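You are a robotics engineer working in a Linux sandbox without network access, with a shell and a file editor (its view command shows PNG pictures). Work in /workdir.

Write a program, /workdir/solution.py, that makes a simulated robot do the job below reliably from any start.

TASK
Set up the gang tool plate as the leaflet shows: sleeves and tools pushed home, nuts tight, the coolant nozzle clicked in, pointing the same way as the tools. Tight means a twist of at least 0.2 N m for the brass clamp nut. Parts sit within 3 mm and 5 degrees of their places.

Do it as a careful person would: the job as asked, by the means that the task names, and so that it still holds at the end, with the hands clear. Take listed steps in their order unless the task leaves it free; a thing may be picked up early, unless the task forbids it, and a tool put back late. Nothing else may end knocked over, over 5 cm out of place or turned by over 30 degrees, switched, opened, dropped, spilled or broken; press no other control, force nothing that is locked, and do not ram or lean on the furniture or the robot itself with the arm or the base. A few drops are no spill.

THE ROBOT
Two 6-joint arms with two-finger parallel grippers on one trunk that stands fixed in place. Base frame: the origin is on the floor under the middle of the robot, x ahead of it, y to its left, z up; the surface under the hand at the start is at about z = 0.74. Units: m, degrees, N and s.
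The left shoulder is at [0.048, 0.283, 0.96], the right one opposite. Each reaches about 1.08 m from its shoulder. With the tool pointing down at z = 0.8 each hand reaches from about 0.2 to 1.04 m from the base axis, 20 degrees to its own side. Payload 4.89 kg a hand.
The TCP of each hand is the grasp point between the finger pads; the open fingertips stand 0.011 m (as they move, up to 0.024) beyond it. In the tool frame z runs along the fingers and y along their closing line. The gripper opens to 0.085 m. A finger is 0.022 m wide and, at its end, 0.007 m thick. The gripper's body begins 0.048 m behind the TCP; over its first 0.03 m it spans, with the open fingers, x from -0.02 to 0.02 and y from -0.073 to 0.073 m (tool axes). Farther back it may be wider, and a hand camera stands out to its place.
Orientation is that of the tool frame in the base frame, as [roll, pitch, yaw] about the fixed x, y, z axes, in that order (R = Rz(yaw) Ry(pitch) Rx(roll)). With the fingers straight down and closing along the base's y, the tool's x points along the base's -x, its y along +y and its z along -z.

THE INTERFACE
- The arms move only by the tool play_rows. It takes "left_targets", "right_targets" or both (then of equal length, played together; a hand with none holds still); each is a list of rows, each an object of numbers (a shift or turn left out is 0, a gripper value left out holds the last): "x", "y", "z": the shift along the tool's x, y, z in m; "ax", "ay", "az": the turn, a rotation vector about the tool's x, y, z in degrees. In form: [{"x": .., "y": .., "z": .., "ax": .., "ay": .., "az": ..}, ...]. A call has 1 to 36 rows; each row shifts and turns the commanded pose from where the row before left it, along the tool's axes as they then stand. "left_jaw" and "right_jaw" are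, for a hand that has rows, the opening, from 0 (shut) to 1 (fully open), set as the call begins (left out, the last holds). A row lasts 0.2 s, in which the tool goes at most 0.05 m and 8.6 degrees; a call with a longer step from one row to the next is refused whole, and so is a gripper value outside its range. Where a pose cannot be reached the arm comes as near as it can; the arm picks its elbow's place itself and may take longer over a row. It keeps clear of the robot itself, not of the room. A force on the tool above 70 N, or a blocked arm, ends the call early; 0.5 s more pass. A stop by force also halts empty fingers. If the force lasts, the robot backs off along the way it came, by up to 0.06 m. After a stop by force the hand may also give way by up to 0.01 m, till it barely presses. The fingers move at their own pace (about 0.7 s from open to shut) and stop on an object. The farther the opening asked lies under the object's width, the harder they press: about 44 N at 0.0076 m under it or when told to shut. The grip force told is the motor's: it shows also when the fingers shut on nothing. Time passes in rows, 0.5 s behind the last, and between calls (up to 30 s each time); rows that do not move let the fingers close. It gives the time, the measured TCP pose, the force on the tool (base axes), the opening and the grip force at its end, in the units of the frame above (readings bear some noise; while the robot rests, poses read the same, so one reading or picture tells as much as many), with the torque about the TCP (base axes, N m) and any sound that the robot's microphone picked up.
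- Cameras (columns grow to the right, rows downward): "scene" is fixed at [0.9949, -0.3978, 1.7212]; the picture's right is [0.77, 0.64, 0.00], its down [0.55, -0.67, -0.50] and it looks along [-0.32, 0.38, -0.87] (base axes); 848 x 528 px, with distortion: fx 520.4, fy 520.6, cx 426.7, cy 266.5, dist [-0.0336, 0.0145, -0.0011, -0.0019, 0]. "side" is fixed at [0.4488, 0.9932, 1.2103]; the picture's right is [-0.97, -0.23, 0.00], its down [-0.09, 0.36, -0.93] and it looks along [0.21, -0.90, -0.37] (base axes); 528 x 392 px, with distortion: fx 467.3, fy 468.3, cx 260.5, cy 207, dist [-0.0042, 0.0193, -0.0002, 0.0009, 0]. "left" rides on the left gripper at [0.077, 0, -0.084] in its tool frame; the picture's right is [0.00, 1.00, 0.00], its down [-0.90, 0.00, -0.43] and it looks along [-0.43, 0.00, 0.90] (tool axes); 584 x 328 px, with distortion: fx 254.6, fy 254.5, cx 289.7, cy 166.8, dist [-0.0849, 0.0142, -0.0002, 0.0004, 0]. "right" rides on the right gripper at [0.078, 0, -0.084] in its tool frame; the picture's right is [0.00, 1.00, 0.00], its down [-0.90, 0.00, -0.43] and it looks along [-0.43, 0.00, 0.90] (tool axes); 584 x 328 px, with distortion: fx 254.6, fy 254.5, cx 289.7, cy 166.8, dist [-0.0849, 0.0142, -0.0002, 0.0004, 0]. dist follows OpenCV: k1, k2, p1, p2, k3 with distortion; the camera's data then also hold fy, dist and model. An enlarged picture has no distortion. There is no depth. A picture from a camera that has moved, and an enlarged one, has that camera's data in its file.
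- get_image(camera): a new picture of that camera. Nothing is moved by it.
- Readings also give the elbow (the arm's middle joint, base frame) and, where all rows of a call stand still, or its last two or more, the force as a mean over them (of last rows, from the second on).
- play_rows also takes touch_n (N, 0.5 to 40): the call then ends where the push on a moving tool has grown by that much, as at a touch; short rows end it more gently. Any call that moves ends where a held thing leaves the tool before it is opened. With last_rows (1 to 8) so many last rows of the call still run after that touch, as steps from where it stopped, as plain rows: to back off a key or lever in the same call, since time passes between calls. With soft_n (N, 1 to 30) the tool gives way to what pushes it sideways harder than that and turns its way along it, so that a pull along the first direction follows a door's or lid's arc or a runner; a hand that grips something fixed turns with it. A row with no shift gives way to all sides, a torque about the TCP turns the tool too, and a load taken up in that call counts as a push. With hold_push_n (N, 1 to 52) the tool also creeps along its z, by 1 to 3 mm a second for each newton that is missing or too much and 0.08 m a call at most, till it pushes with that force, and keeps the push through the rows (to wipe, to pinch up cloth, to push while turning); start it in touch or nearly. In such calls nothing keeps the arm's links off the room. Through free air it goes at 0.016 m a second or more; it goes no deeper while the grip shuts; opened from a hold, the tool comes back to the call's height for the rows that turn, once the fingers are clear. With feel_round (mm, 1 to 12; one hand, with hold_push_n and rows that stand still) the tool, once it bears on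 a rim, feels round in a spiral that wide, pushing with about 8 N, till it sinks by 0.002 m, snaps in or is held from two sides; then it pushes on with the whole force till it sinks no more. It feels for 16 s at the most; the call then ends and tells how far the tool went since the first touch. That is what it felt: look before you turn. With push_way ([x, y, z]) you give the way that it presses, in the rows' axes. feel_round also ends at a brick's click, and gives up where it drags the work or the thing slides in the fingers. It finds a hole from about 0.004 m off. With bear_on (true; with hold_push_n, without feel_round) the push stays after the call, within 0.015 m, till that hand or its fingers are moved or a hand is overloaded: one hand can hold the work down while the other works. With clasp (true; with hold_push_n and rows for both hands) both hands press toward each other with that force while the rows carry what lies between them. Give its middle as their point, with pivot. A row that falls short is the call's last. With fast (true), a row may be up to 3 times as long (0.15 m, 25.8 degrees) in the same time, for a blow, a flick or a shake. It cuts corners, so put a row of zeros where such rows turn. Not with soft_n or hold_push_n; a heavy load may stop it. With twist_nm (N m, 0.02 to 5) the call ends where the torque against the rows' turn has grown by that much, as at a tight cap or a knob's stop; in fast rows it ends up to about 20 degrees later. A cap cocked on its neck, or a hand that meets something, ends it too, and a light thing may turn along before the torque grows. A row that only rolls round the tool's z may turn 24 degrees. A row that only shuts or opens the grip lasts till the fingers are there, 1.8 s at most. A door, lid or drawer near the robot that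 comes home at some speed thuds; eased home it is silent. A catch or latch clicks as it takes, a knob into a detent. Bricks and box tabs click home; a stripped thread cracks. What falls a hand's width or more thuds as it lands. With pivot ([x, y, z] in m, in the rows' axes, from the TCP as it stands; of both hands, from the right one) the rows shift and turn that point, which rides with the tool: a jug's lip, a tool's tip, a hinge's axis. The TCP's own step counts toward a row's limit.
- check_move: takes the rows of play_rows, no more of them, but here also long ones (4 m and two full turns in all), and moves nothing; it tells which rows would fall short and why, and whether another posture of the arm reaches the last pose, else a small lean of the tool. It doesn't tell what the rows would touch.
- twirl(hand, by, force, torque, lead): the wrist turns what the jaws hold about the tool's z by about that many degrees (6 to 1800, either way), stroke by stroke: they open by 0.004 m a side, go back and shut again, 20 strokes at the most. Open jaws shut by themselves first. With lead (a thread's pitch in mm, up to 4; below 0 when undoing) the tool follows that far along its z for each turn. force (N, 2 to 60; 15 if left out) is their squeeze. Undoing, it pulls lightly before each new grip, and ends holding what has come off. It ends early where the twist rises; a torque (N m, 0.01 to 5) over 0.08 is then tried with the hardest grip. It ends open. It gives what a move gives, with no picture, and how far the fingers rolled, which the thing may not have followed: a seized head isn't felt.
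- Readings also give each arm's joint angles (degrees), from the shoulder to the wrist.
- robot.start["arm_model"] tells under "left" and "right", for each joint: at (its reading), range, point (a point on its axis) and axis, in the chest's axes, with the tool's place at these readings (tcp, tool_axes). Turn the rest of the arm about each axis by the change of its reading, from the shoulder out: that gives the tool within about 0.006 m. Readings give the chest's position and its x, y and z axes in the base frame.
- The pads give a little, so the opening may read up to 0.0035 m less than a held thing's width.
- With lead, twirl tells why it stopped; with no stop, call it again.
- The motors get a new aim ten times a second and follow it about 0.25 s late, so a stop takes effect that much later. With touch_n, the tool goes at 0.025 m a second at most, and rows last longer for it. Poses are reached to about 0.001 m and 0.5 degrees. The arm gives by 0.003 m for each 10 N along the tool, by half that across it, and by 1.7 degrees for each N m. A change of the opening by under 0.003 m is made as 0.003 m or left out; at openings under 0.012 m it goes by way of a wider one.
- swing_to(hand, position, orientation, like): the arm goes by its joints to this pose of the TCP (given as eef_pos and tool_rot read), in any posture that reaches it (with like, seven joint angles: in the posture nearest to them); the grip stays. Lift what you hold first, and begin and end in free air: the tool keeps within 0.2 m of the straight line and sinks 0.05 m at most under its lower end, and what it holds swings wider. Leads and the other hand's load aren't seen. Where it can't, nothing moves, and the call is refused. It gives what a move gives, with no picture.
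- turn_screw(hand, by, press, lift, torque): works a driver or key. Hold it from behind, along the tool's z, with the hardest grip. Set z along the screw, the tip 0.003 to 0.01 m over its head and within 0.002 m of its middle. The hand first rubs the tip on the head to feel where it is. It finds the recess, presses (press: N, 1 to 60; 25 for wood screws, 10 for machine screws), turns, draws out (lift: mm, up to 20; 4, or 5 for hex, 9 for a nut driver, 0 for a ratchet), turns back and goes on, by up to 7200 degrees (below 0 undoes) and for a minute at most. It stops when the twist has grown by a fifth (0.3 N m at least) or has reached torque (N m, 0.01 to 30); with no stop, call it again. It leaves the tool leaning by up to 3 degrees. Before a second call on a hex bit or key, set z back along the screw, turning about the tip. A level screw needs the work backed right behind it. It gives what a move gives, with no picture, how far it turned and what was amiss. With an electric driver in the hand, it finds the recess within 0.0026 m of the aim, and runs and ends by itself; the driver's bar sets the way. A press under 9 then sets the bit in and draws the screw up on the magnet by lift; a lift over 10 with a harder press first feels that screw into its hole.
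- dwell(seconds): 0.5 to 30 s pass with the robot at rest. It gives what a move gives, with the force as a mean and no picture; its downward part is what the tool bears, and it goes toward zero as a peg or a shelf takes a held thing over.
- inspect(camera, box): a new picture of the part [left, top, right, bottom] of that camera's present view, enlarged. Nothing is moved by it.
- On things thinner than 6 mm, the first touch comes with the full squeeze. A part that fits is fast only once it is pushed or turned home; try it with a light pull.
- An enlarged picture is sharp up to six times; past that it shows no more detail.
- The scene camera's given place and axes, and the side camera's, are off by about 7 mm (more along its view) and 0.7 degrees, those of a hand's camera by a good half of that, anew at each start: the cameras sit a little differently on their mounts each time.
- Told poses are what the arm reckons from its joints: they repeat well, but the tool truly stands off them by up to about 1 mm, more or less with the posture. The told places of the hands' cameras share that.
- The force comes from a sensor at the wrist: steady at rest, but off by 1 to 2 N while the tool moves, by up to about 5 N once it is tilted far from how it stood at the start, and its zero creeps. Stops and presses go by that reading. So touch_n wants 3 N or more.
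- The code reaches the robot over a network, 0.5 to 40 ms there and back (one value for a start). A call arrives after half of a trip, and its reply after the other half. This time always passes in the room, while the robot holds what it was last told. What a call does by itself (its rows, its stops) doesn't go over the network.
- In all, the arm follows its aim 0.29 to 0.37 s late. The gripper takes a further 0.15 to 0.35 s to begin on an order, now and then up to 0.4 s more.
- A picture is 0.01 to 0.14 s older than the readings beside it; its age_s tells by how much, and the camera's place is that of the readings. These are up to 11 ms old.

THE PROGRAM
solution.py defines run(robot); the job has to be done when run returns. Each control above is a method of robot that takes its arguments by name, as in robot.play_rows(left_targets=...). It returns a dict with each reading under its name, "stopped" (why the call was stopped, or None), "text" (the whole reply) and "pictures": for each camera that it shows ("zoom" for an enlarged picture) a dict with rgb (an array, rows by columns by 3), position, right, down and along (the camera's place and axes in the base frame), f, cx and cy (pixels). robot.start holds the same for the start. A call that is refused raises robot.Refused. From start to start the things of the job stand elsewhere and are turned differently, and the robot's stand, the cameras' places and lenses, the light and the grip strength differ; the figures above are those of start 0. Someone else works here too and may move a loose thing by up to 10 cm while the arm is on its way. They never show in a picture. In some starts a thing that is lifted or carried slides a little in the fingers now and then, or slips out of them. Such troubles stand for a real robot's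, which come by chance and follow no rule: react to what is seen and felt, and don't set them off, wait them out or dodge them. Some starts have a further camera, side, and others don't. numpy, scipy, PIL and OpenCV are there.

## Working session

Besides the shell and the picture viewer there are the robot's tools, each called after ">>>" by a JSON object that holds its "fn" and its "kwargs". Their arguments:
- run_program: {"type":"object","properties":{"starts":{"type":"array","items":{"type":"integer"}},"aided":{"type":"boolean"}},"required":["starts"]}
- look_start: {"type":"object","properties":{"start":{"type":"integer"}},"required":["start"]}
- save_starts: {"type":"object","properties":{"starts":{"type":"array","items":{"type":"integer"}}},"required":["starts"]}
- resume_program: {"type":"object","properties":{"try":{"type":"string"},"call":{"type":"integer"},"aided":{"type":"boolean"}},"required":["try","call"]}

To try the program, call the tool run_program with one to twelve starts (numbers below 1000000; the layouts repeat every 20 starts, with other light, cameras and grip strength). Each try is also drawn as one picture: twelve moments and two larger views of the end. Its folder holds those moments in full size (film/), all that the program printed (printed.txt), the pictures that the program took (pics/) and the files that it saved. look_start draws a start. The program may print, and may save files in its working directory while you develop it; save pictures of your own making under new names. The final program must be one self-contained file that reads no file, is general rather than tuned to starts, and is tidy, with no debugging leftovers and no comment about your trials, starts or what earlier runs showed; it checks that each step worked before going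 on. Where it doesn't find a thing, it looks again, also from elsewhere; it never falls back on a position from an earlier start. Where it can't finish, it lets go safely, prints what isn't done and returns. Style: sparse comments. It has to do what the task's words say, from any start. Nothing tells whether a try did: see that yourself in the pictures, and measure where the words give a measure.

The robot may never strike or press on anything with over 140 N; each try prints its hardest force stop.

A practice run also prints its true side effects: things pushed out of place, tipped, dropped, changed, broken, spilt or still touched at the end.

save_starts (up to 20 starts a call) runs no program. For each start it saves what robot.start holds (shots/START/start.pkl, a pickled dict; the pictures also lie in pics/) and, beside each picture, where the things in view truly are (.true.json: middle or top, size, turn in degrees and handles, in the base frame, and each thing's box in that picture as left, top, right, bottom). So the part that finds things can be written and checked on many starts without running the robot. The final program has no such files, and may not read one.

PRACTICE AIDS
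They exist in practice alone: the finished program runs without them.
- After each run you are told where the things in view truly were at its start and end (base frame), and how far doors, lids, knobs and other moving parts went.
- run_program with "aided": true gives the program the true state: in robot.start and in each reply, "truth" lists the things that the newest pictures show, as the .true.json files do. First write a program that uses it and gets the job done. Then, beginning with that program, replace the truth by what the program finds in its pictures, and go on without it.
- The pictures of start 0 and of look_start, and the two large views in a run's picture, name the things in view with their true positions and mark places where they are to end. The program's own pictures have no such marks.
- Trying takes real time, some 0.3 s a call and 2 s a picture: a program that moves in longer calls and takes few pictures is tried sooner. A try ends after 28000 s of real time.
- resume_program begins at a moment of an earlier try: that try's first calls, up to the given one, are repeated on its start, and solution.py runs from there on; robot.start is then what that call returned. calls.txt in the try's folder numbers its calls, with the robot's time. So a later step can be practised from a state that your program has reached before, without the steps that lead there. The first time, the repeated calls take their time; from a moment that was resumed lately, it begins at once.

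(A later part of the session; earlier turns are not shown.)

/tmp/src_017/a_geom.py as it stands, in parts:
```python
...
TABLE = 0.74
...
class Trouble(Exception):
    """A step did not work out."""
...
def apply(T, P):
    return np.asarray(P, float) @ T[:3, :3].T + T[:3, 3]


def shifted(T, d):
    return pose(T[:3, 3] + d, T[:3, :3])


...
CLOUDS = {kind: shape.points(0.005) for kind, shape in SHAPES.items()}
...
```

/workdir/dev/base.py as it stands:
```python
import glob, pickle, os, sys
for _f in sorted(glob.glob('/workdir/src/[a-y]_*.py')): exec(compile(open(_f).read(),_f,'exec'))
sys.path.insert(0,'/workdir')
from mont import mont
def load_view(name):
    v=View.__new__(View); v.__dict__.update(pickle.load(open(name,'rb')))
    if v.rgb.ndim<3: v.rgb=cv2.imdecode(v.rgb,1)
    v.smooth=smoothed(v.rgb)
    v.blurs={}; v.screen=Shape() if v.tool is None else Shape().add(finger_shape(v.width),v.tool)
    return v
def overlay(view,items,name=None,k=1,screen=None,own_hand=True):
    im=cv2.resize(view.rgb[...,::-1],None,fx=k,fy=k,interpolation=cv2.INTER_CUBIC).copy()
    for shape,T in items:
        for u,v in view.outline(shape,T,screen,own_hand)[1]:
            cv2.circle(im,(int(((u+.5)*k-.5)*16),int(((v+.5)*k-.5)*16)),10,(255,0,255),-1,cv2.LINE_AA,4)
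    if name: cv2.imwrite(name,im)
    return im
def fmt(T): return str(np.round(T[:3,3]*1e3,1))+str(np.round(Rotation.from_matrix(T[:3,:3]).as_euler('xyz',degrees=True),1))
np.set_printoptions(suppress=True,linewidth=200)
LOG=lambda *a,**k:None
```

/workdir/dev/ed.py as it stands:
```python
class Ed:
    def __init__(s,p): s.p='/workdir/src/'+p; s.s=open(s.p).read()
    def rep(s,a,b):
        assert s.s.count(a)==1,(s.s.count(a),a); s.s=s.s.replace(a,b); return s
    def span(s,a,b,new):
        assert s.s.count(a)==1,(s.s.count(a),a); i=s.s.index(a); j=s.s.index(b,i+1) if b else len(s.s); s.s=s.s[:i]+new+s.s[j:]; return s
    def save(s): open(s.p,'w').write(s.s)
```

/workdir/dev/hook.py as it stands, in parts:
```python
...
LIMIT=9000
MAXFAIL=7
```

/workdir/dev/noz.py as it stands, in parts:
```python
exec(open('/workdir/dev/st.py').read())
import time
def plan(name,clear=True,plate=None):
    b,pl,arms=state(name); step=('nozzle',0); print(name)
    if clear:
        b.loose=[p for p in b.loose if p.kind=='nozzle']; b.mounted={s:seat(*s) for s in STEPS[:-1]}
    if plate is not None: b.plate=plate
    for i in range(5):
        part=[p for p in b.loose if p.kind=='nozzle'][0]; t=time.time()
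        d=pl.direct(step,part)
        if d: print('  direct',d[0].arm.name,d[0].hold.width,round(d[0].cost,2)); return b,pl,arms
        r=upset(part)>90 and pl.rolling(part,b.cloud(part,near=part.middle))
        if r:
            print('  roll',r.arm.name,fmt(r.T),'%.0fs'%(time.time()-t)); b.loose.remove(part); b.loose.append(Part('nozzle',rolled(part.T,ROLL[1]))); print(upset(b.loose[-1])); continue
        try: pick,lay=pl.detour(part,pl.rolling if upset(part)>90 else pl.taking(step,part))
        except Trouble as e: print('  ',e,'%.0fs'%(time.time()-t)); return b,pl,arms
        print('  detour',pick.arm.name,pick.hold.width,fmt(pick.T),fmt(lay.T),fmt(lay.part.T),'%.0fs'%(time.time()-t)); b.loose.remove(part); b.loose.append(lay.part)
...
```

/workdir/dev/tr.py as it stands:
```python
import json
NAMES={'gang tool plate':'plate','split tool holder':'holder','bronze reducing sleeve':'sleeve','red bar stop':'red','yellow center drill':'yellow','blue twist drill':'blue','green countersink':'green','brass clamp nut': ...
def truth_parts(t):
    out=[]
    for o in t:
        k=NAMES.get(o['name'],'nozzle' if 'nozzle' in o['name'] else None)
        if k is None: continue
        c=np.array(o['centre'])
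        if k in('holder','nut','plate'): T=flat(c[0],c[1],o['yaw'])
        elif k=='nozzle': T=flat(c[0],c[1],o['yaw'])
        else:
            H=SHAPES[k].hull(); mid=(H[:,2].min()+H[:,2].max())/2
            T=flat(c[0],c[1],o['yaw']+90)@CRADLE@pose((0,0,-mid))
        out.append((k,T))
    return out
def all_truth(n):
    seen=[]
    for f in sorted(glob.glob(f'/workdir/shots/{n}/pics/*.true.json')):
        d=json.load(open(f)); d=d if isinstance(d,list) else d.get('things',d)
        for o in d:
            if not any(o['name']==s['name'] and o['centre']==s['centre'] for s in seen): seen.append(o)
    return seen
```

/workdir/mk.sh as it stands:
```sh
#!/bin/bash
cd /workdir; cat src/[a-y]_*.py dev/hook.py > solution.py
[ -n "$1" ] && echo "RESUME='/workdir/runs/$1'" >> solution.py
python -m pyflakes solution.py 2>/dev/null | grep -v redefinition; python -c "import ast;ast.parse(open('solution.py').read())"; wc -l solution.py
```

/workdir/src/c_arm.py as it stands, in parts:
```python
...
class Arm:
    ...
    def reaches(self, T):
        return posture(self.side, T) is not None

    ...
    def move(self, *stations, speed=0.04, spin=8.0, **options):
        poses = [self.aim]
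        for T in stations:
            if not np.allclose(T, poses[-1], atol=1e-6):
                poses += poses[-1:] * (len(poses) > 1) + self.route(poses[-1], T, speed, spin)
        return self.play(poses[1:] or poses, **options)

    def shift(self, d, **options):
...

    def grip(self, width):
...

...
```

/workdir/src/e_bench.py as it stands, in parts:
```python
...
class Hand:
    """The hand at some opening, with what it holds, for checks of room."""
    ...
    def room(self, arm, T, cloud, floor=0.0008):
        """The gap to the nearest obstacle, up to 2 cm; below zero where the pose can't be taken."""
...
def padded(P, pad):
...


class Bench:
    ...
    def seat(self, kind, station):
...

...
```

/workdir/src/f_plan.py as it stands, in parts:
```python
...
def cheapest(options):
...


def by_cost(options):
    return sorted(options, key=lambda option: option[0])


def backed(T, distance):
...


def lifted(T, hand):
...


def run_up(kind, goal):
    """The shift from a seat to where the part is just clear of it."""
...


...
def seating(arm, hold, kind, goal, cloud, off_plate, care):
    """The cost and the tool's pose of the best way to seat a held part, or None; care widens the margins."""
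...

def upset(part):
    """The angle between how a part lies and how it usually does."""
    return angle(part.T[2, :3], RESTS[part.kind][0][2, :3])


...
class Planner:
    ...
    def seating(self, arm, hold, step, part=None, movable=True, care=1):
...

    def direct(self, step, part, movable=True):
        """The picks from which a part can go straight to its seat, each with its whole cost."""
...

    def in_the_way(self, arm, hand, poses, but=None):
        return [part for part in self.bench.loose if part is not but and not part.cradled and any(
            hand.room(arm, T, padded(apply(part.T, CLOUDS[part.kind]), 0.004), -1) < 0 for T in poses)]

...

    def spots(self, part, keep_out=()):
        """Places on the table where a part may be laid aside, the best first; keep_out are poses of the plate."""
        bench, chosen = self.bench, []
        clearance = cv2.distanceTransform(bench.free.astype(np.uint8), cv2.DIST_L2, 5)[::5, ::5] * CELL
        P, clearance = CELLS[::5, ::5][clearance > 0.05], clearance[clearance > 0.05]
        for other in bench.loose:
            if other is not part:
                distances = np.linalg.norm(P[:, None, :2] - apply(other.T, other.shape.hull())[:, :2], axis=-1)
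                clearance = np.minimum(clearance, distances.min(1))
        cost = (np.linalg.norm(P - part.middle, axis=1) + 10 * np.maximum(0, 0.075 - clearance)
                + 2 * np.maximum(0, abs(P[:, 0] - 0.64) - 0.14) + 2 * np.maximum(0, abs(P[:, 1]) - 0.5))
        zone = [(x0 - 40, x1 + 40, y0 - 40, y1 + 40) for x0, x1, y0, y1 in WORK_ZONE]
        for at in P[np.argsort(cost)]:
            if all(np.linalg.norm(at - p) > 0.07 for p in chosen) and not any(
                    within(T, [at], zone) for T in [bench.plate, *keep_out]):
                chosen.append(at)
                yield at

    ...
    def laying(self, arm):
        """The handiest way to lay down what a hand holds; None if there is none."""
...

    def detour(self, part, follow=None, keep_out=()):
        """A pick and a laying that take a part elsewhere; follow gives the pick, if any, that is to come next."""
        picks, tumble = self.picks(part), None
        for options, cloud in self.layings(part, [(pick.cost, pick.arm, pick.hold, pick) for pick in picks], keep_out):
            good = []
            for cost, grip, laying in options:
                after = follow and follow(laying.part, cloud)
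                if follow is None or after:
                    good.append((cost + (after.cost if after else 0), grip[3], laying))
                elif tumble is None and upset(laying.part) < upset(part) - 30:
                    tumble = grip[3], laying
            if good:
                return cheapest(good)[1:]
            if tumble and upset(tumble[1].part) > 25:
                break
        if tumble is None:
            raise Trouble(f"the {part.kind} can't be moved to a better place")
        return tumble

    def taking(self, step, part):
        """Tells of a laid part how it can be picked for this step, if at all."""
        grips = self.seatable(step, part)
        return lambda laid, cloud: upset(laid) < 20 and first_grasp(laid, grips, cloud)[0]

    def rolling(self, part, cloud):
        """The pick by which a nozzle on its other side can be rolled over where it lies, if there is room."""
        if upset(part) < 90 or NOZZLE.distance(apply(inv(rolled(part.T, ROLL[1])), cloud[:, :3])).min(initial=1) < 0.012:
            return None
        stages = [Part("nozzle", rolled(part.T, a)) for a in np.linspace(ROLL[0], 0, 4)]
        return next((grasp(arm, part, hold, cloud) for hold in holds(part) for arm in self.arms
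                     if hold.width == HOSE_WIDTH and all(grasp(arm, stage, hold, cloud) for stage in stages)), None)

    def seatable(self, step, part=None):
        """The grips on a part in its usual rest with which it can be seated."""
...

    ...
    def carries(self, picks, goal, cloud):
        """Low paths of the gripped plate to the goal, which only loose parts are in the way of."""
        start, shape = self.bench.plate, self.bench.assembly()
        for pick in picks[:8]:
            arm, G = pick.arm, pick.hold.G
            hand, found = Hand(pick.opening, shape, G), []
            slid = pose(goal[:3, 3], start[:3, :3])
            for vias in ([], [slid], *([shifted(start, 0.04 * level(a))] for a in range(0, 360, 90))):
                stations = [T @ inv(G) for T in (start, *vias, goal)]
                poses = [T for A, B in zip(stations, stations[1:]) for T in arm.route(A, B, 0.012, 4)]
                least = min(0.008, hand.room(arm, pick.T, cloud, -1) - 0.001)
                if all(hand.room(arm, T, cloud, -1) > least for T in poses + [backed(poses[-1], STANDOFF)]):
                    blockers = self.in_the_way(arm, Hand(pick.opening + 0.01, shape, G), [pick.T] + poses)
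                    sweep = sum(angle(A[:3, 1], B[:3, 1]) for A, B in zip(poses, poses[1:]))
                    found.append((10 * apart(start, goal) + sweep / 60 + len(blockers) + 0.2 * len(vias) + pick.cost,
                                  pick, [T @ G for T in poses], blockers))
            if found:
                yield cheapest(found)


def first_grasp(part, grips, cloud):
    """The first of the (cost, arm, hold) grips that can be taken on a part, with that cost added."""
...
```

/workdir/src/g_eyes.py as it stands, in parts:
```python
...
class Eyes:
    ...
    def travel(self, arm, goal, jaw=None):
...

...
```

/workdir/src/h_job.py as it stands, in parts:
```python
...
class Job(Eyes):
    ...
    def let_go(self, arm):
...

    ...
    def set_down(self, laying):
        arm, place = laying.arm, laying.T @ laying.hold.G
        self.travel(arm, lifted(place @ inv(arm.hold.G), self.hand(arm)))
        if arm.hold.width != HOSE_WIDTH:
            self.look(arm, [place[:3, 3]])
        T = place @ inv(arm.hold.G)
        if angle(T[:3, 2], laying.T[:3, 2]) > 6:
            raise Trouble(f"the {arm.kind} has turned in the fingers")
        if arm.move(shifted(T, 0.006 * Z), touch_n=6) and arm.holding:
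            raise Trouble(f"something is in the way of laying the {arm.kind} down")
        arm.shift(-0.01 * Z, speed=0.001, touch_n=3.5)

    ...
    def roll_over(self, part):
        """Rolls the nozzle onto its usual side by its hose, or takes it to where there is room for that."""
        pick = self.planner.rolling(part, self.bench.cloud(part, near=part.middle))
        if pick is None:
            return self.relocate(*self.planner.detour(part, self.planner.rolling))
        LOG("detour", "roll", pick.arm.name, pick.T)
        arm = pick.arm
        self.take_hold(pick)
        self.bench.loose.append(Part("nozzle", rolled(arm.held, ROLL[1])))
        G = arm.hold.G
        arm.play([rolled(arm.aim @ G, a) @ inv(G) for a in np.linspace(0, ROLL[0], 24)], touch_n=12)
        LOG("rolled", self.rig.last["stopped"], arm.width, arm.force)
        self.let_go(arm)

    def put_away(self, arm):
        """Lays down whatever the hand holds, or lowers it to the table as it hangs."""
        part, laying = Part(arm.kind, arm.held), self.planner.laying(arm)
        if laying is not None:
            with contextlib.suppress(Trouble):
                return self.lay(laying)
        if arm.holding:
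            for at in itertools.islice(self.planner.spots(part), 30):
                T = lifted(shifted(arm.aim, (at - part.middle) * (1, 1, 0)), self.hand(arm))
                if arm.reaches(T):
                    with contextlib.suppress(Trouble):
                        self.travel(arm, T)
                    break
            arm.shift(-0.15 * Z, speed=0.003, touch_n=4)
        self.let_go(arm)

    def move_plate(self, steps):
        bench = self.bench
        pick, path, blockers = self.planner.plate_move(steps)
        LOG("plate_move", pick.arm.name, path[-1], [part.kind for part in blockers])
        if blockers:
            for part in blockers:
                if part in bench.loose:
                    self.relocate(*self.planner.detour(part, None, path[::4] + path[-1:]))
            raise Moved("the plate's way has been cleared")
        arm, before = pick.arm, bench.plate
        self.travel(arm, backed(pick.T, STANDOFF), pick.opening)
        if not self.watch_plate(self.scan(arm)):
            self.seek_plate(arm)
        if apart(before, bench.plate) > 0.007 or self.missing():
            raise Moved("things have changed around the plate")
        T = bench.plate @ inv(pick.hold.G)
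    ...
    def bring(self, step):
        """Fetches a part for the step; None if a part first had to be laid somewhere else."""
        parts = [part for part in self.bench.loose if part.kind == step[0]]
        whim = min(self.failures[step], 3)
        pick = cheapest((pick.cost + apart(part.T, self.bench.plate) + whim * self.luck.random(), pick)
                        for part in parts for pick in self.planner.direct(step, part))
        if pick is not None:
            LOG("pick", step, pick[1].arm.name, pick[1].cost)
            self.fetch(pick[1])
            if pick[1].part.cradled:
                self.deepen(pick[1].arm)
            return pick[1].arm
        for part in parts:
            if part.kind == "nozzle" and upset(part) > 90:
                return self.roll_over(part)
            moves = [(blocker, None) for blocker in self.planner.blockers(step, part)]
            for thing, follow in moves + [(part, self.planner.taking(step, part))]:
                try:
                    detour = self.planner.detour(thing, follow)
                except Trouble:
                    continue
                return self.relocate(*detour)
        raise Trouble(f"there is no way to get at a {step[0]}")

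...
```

```bash
cd /workdir && cat > /tmp/e3.py <<'EOF'
import sys; sys.path.insert(0,'/workdir/dev')
from ed import Ed
e=Ed('f_plan.py')
e.span('    def in_the_way(self','    def spots(','''    def clearings(self, step, part):
        """The loose parts that alone keep a part from its seat, each with a test for the place that it is taken to."""
        pick = cheapest(self.direct(step, part, movable=False))
        if pick is None:
            return []
        seated = self.seating(pick.arm, pick.hold, step, part, False)[1]
        before = shifted(seated, run_up(step[0], self.bench.seat(*step)))
        hand = Hand(pick.opening, part.shape, pick.hold.G)
        poses = [backed(T, d) for T in (pick.T, seated, before) for d in (0, 0.03)]
        return [(other, lambda laid, _: None if in_the_way(laid, pick.arm, hand, poses, 0.015) else 0)
                for other in self.bench.loose if other is not part and in_the_way(other, pick.arm, hand, poses)]

''')
e.rep('''def upset(part):''','''def in_the_way(part, arm, hand, poses, gap=0.004):
    cloud = padded(apply(part.T, CLOUDS[part.kind]), gap)
    return not part.cradled and any(hand.room(arm, T, cloud, -1) < 0 for T in poses)


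def upset(part):''')
e.rep('''                    blockers = self.in_the_way(arm, Hand(pick.opening + 0.01, shape, G), [pick.T] + poses)''',
'''                    blockers = [part for part in self.bench.loose if in_the_way(part, arm, wide, [pick.T] + poses)]''')
e.rep("hand, found = Hand(pick.opening, shape, G), []","hand, wide, found = Hand(pick.opening, shape, G), Hand(pick.opening + 0.01, shape, G), []")
e.rep('''    def detour(self, part, follow=None, keep_out=()):
        """A pick and a laying that take a part elsewhere; follow gives the pick, if any, that is to come next."""''',
'''    def detour(self, part, test=lambda laid, cloud: 0, keep_out=()):
        """A pick and a laying that take a part elsewhere; test gives what a place costs, None if it won't do."""''')
e.rep('''                after = follow and follow(laying.part, cloud)
                if follow is None or after:
                    good.append((cost + (after.cost if after else 0), grip[3], laying))''','''                extra = test(laying.part, cloud)
                if extra is not None:
                    good.append((cost + extra, grip[3], laying))''')
e.span('    def taking(self','    def rolling(','''    def handiness(self, step, part):
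        """A test for places from which a part can go straight to its seat."""
        grips = self.seatable(step, part)
        return lambda laid, cloud: cost_of(upset(laid) < 20 and first_grasp(laid, grips, cloud)[0])

''')
e.rep('''def by_cost(options):''','''def cost_of(option):
    return option[0] if option else None


def by_cost(options):''')
e.save()
e=Ed('h_job.py')
e.rep("self.planner.detour(part, self.planner.rolling))","self.planner.detour(part, lambda *place: cost_of(self.planner.rolling(*place))))")
e.rep("self.planner.detour(part, None, path[::4] + path[-1:])","self.planner.detour(part, keep_out=path[::4] + path[-1:])")
e.span('''            moves = [(blocker, None)''','''                except Trouble:
                    continue''','''            for thing, test in self.planner.clearings(step, part) + [(part, self.planner.handiness(step, part))]:
                try:
                    detour = self.planner.detour(thing, test)
''')
e.save()
EOF
python /tmp/e3.py && ./mk.sh && sed -i 's/pl.detour(part,pl.rolling if upset(part)>90 else pl.taking(step,part))/pl.detour(part,(lambda *p:cost_of(pl.rolling(*p))) if upset(part)>90 else pl.handiness(step,part))/' dev/noz.py; export OMP_NUM_THREADS=1; (python dev/mock.py 0 1 0.0 0.05 > /tmp/m0.txt 2>&1 &); python dev/mock.py 14 2 0.02 0.05 > /tmp/m1.txt 2>&1; sleep 20; tail -n 4 /tmp/m0.txt /tmp/m1.txt | cut -c1-300
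```

```text
2309 solution.py
==> /tmp/m0.txt <==

==> /tmp/m1.txt <==
dev limit
Not done: sleeve 1, sleeve 2, sleeve 3, sleeve 4, red 1, yellow 2, blue 3, green 4, nut 1, nut 2, nut 3, nut 4, nozzle 1
calls 372 t 290.3999999999921 real 98 fail {'hol0': 1.3, 'hol1': 1, 'hol2': 3, 'hol3': 1, 'sle0': 100}
layout 14 on 4 {'hit c367': 14, 'hit c368': 15, 'hit c369': 1, 'hit c370': 3, 'hit c371': 1}
```

```bash
cd /workdir && sleep 100; tail -n 4 /tmp/m0.txt | cut -c1-300; grep -E "trouble|moved|recovery" v/mock14/log.txt | cut -c1-160; head -30 /tmp/m1.txt | cut -c1-200; grep -n "P_DROP\|argv" dev/mock.py | head
```

```text
The gang tool plate is set up.
calls 724 t 1614.4000000000242 real 204 fail {'hol0': 0.3, 'stage': 1.5, 'nut0': 0.3}
layout 0 on 17 {'hit c399': 1, 'rim nut': 4}
    c100 t41 moved ('holder', 0) the plate has been moved to where there is room
    c116 t54 trouble ('holder', 0) the holder has slipped out of the fingers
    c160 t92 trouble ('holder', 1) the holder has slipped out of the fingers
    c204 t131 trouble ('holder', 2) the holder has slipped out of the fingers
    c222 t144 trouble ('holder', 2) the holder has slipped out of the fingers
    c268 t180 trouble ('holder', 2) the holder has slipped out of the fingers
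    c309 t218 trouble ('holder', 3) the holder has slipped out of the fingers
    c363 t273 trouble ('sleeve', 0) the sleeve sits oddly in the fingers
dev limit
Not done: sleeve 1, sleeve 2, sleeve 3, sleeve 4, red 1, yellow 2, blue 3, green 4, nut 1, nut 2, nut 3, nut 4, nozzle 1
calls 372 t 290.3999999999921 real 98 fail {'hol0': 1.3, 'hol1': 1, 'hol2': 3, 'hol3': 1, 'sle0': 100}
layout 14 on 4 {'hit c367': 14, 'hit c368': 15, 'hit c369': 1, 'hit c370': 3, 'hit c371': 1}
145:    a=sys.argv[1:]+['0','0','0']; d=f'/workdir/v/mock{a[0]}'; os.system(f'rm -rf {d}; mkdir -p {d}'); os.chdir(d); LOGF=open('log.txt','w')
```

```bash
cd /workdir && tail -n 12 v/mock14/log.txt | cut -c1-200; sed -n 60,144p dev/mock.py | cut -c1-220
```

```text
107 c343 t252 gone nut [753.  -69.  740.1][-0. -0.  0.]
108 c344 t252 identify ['nut', 'yellow'] [ 0.749 -0.134  0.755] nut[ 752.1 -131.6  740.2][ 0. -0. -0.]0.74 0.807
109 c347 t252 near sleeve 0.807 [-0.1  0.   0.2][-0.  -0.1  0.1]
    c350 t254 reach_in -3.05e-05 force
    c351 t254 closed sleeve 0.0235 [ 0. -0. -0.][0. 0. 0.]
110 c354 t257 held sleeve 0.78 [-0.  -0.  -0.1][ 0.  -0.4  0. ]
DROPPED sleeve [ 796.2 -425.9  751.9][-180.    83.1  165.3]
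    c360 t268 closed sleeve 0.0253 [ 0. -0. -0.][0.  0.1 0. ]
111 c363 t273 held sleeve 0.0809 [-0.3  0.1 -0.1][0. 0. 0.]
    c363 t273 trouble ('sleeve', 0) the sleeve sits oddly in the fingers
112 c365 t275 held sleeve 0.0913 [-0.2 -0.  -0. ][-0.  0. -0.]
DROPPED sleeve [508.    7.7 751.9][180.   83.1  81.1]
        return S
    def somewhere(s,k,at,r,rest):
        for i in range(999):
            p=resting(k,rest,at+s.rng.uniform(-1,1,3)*r*(1+i/50),s.rng.uniform(0,360))
            if s.obstacles().distance(apply(p.T,CLOUDS[k])).min()>0.008 and 0.42<p.T[0,3]<s.easel[0,3]-.03: return p
    def reply(s,stopped=None,text=''):
        r=dict(t=s.t,stopped=stopped,text='chest axes'+' '*70+text+(stopped or ''),pictures={})
        for h,T in s.T.items(): r.update({h+'_eef_pos':T[:3,3].round(4).tolist(),h+'_tool_rot':Rotation.from_matrix(T[:3,:3]).as_euler('xyz',degrees=True).round(1).tolist(),h+'_grip_width':s.w[h],h+'_force':[0,0,0]})
        return r
    def picture(s,h,box=None):
        C=s.T[h]@pose((0.077,0,-0.084),np.stack([Y,unit([-.9,0,-.43]),unit([-.43,0,.9])],1)); f,cx,cy=254.6,289.7,166.8
        if box is not None:
            k=584/(box[2]-box[0]); f,cx,cy=f*k,(cx-box[0])*k,(cy-box[1])*k
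        things=[(p.kind,p.T) for p in s.parts]+[('plate',s.plate)]+[(k,s.plate@T) for (k,_),T in s.on.items()]+[(x[0],s.T[a]@x[1]) for a,x in s.held.items() if x and x[0]!='plate']
        items=s.fixed+[((T@F,hh,r),c) for k,T in things for (F,hh,r),c in PAINT[k]]+[(x,(45,45,48)) for x in Shape().add(finger_shape(s.w[h]),s.T[h]).solids]
        return dict(rgb=render(C,f,cx,cy,items),f=f,cx=cx,cy=cy,position=C[:3,3],right=C[:3,0],down=C[:3,1],along=C[:3,2])
    def get_image(s,camera): return dict(s.reply(),pictures={camera:s.picture(camera)})
    def inspect(s,camera,box): return dict(s.reply(),pictures={'zoom':s.picture(camera,box)})
    def dwell(s,seconds): return s.reply()
    def station(s,k,T):
        for st in STEPS:
            if st[0]==k and st not in s.on:
                g=s.plate@seat(*st); e=inv(g)@T; sg,L,tip=ENTRIES[k]; q=apply(e,np.array(tip)*MM)-np.array(tip)*MM
                if np.hypot(q[0],q[1])<0.005 and -0.006<-sg*q[2]<L*MM and e[2,2]>0.99: return st,-sg*q[2],np.hypot(q[0],q[1])
    def jaw(s,h,w):
        T=s.T[h]
        if s.held[h] and w>s.w[h]:
            k,G=s.held[h]; s.held[h]=None
            if k=='plate': s.plate=flat(*s.plate[:2,3],heading(s.plate[:3,0]))
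            elif s.station(k,T@G):
                st,left,_=s.station(k,T@G); s.on[st]=seat(*st)@pose((0,0,-ENTRIES[k][0]*max(left,0)*(k!='holder')))
            else:
                P=T@G; rest=max(RESTS[k],key=lambda r:r[2,:3]@P[2,:3] if k in('holder','nozzle') else -abs(r[2,2]-P[2,2])); ax=2 if abs(rest[2,2])<.7 else 0
                if apply(P,CLOUDS[k])[:,2].min()>TABLE+.006: s.warn['released high '+k]+=1
                s.parts.append(Part(k,flat(*P[:2,3],heading(P[:3,ax])-heading(rest[:3,ax]))@pose((0,0,rest[2,3]),rest[:3,:3])))
        if not s.held[h] and w<s.w[h]:
            for x,k,P in [(p,p.kind,p.T) for p in s.parts]+[(st,st[0],s.plate@P) for st,P in reversed(s.on.items())]+[(None,'plate',s.plate)]:
                Q=apply(inv(T)@P,SHAPES[k].points(0.002)); Q=Q[(abs(Q[:,0])<.0105)&(Q[:,2]<fingertip(GRIPS.get(k,(0,70))[1]*MM))&(Q[:,2]>-.015)&(abs(Q[:,1])<s.w[h]/2+.002)]
                if len(Q) and np.ptp(Q[:,1])>w:
                    G=shifted(inv(T)@P,-Y*(Q[:,1].min()+Q[:,1].max())/2); s.held[h]=(k,G); s.w[h]=np.ptp(Q[:,1])-0.0005
                    if isinstance(x,Part): s.parts.remove(x)
                    elif x: del s.on[x]
                    return
        if not s.held[h]: s.w[h]=w
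    def play_rows(s,touch_n=None,feel_round=None,hold_push_n=None,push_way=None,**kw):
        h='left' if 'left_targets' in kw else 'right'; rows=kw[h+'_targets']; text=''
        if not 1<=len(rows)<=36: raise s.Refused('rows')
        for r in rows:
            if np.linalg.norm([r[k] for k in'xyz'])>.05 or np.linalg.norm([r[k] for k in('ax','ay','az')])>8.6: raise s.Refused('long row')
        if h+'_jaw' in kw: s.jaw(h,kw[h+'_jaw']*OPEN)
        if s.rng.random()<s.pm and len(rows)>6 and s.parts:
            if s.rng.random()<.15 and not s.held[h]:
                for _ in range(30):
                    P=shifted(s.plate,s.rng.uniform(-.07,.07,3)*(1,1,0))
                    if s.obstacles('plate').distance(apply(P,CLOUDS['plate'])).min()>.005: s.plate=P; print('MOVED plate',file=LOGF); break
            else:
                p=min(s.parts,key=lambda p:apart(p.T,s.T[h]))
                if not p.cradled: s.parts.remove(p); s.parts.append(s.somewhere(p.kind,p.middle,.07,RESTS[p.kind][0])); print('MOVED',p.kind,file=LOGF)
        for r in rows:
            s.t+=.2; old=s.T[h]; T=old@pose([r[k] for k in'xyz'],Rotation.from_rotvec([r[k] for k in('ax','ay','az')],degrees=True).as_matrix())
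            if posture(1 if h=='left' else -1,T) is None: s.warn['unreachable']+=1
            x=s.held[h]; low=apply(T,empty_hand(round(s.w[h],3)).ends)[:,2].min()
            if x and x[0]=='plate': s.plate=T@x[1]
            elif x:
                k,G=x; hit=s.station(k,T@G)
                if hit and hit[2]>.0016 and not feel_round: s.warn['rim '+k]+=1; return s.reply('force')
                if hit and hit[1]<(0.0058 if k=='nut' else 0) and (s.station(k,old@G) or (0,1))[1]>hit[1]:
                    s.T[h]=shifted(T,unit(old[:3,3]-T[:3,3])*((0.0058 if k=='nut' else 0)-hit[1])); return s.reply('force','heard: snap' if k=='nozzle' else '')
                if T[2,3]<old[2,3] and apply(T@G,CLOUDS[k])[:,2].min()<TABLE-.0005: return s.reply('force')
                if not hit and low>TABLE+.05 and s.rng.random()<s.pd:
                    s.held[h]=None; s.w[h]=0; s.parts.append(s.somewhere(k,(T@G)[:3,3],.03,RESTS[k][s.rng.integers(len(RESTS[k]))*(s.rng.random()<.6)])); print('DROPPED',k,fmt(s.parts[-1].T),file=LOGF); return s.reply('l
            elif T[2,3]<old[2,3] and low<0.7688 and any(p.cradled and apart(p.T,T)<.025 for p in s.parts): return s.reply('force')
            if low<1.0:
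                gap=s.obstacles('plate' if x and x[0]=='plate' else None).distance(apply(T,HP(round(s.w[h],3)))).min()
                if gap<-0.0012 or low<TABLE: s.warn['hit c%d'%DBG['calls']]+=1
            s.T[h]=T
        if feel_round and s.held[h]: s.T[h]=shifted(s.T[h],s.T[h][:3,:3]@push_way*0.001)
        return s.reply(None,text)
    def twirl(s,hand,by,**kw):
        s.jaw(hand,0); s.t+=50; x=s.held[hand]
        if not x: s.w[hand]=.03; return s.reply()
        hit=s.station('nut',s.T[hand]@x[1]); d=min(hit[1],by/360*MM); s.T[hand]=shifted(s.T[hand],-Z*d); s.jaw(hand,.037)
        return s.reply('the twist at the wrist rose to the torque asked for' if d<by/360*MM-1e-9 else None)
HP=functools.lru_cache(None)(lambda w:hand_shape(w).points(0.012))
if __name__=='__main__':
```

```bash
cd /workdir && cat > /tmp/e4.py <<'EOF'
import sys; sys.path.insert(0,'/workdir/dev')
from ed import Ed
e=Ed('h_job.py')
e.rep('''        if arm.move(shifted(T, 0.006 * Z), touch_n=6) and arm.holding:
            raise Trouble(f"something is in the way of laying the {arm.kind} down")''','''        if arm.move(shifted(T, 0.006 * Z), touch_n=6) or not arm.holding:
            raise Trouble(f"the {arm.kind} hasn't come down to the table")''')
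e.span('''        if arm.holding:
            for at in itertools.islice(self.planner.spots(part), 30):''','''        self.let_go(arm)

    def move_plate''','''        hand, cloud = self.hand(arm), self.bench.cloud()
        low = shifted(arm.aim, (TABLE + 0.002 - apply(arm.aim, hand.ends)[:, 2].min()) * Z)
        for at in itertools.islice(self.planner.spots(part), 30):
            T = shifted(low, (at - part.middle) * (1, 1, 0))
            if arm.holding and hand.room(arm, T, cloud) > 0.01 and arm.reaches(lifted(T, hand)):
                with contextlib.suppress(Trouble):
                    self.travel(arm, lifted(T, hand))
                break
        if arm.holding:
            arm.shift((low[2, 3] - arm.aim[2, 3] - 0.01) * Z, speed=0.003, touch_n=4)
''')
e.save()
EOF
python /tmp/e4.py && ./mk.sh && sed -i 's/^MAXFAIL=7/MAXFAIL=12/' dev/hook.py && ./mk.sh
```

```text
2311 solution.py
2311 solution.py
```

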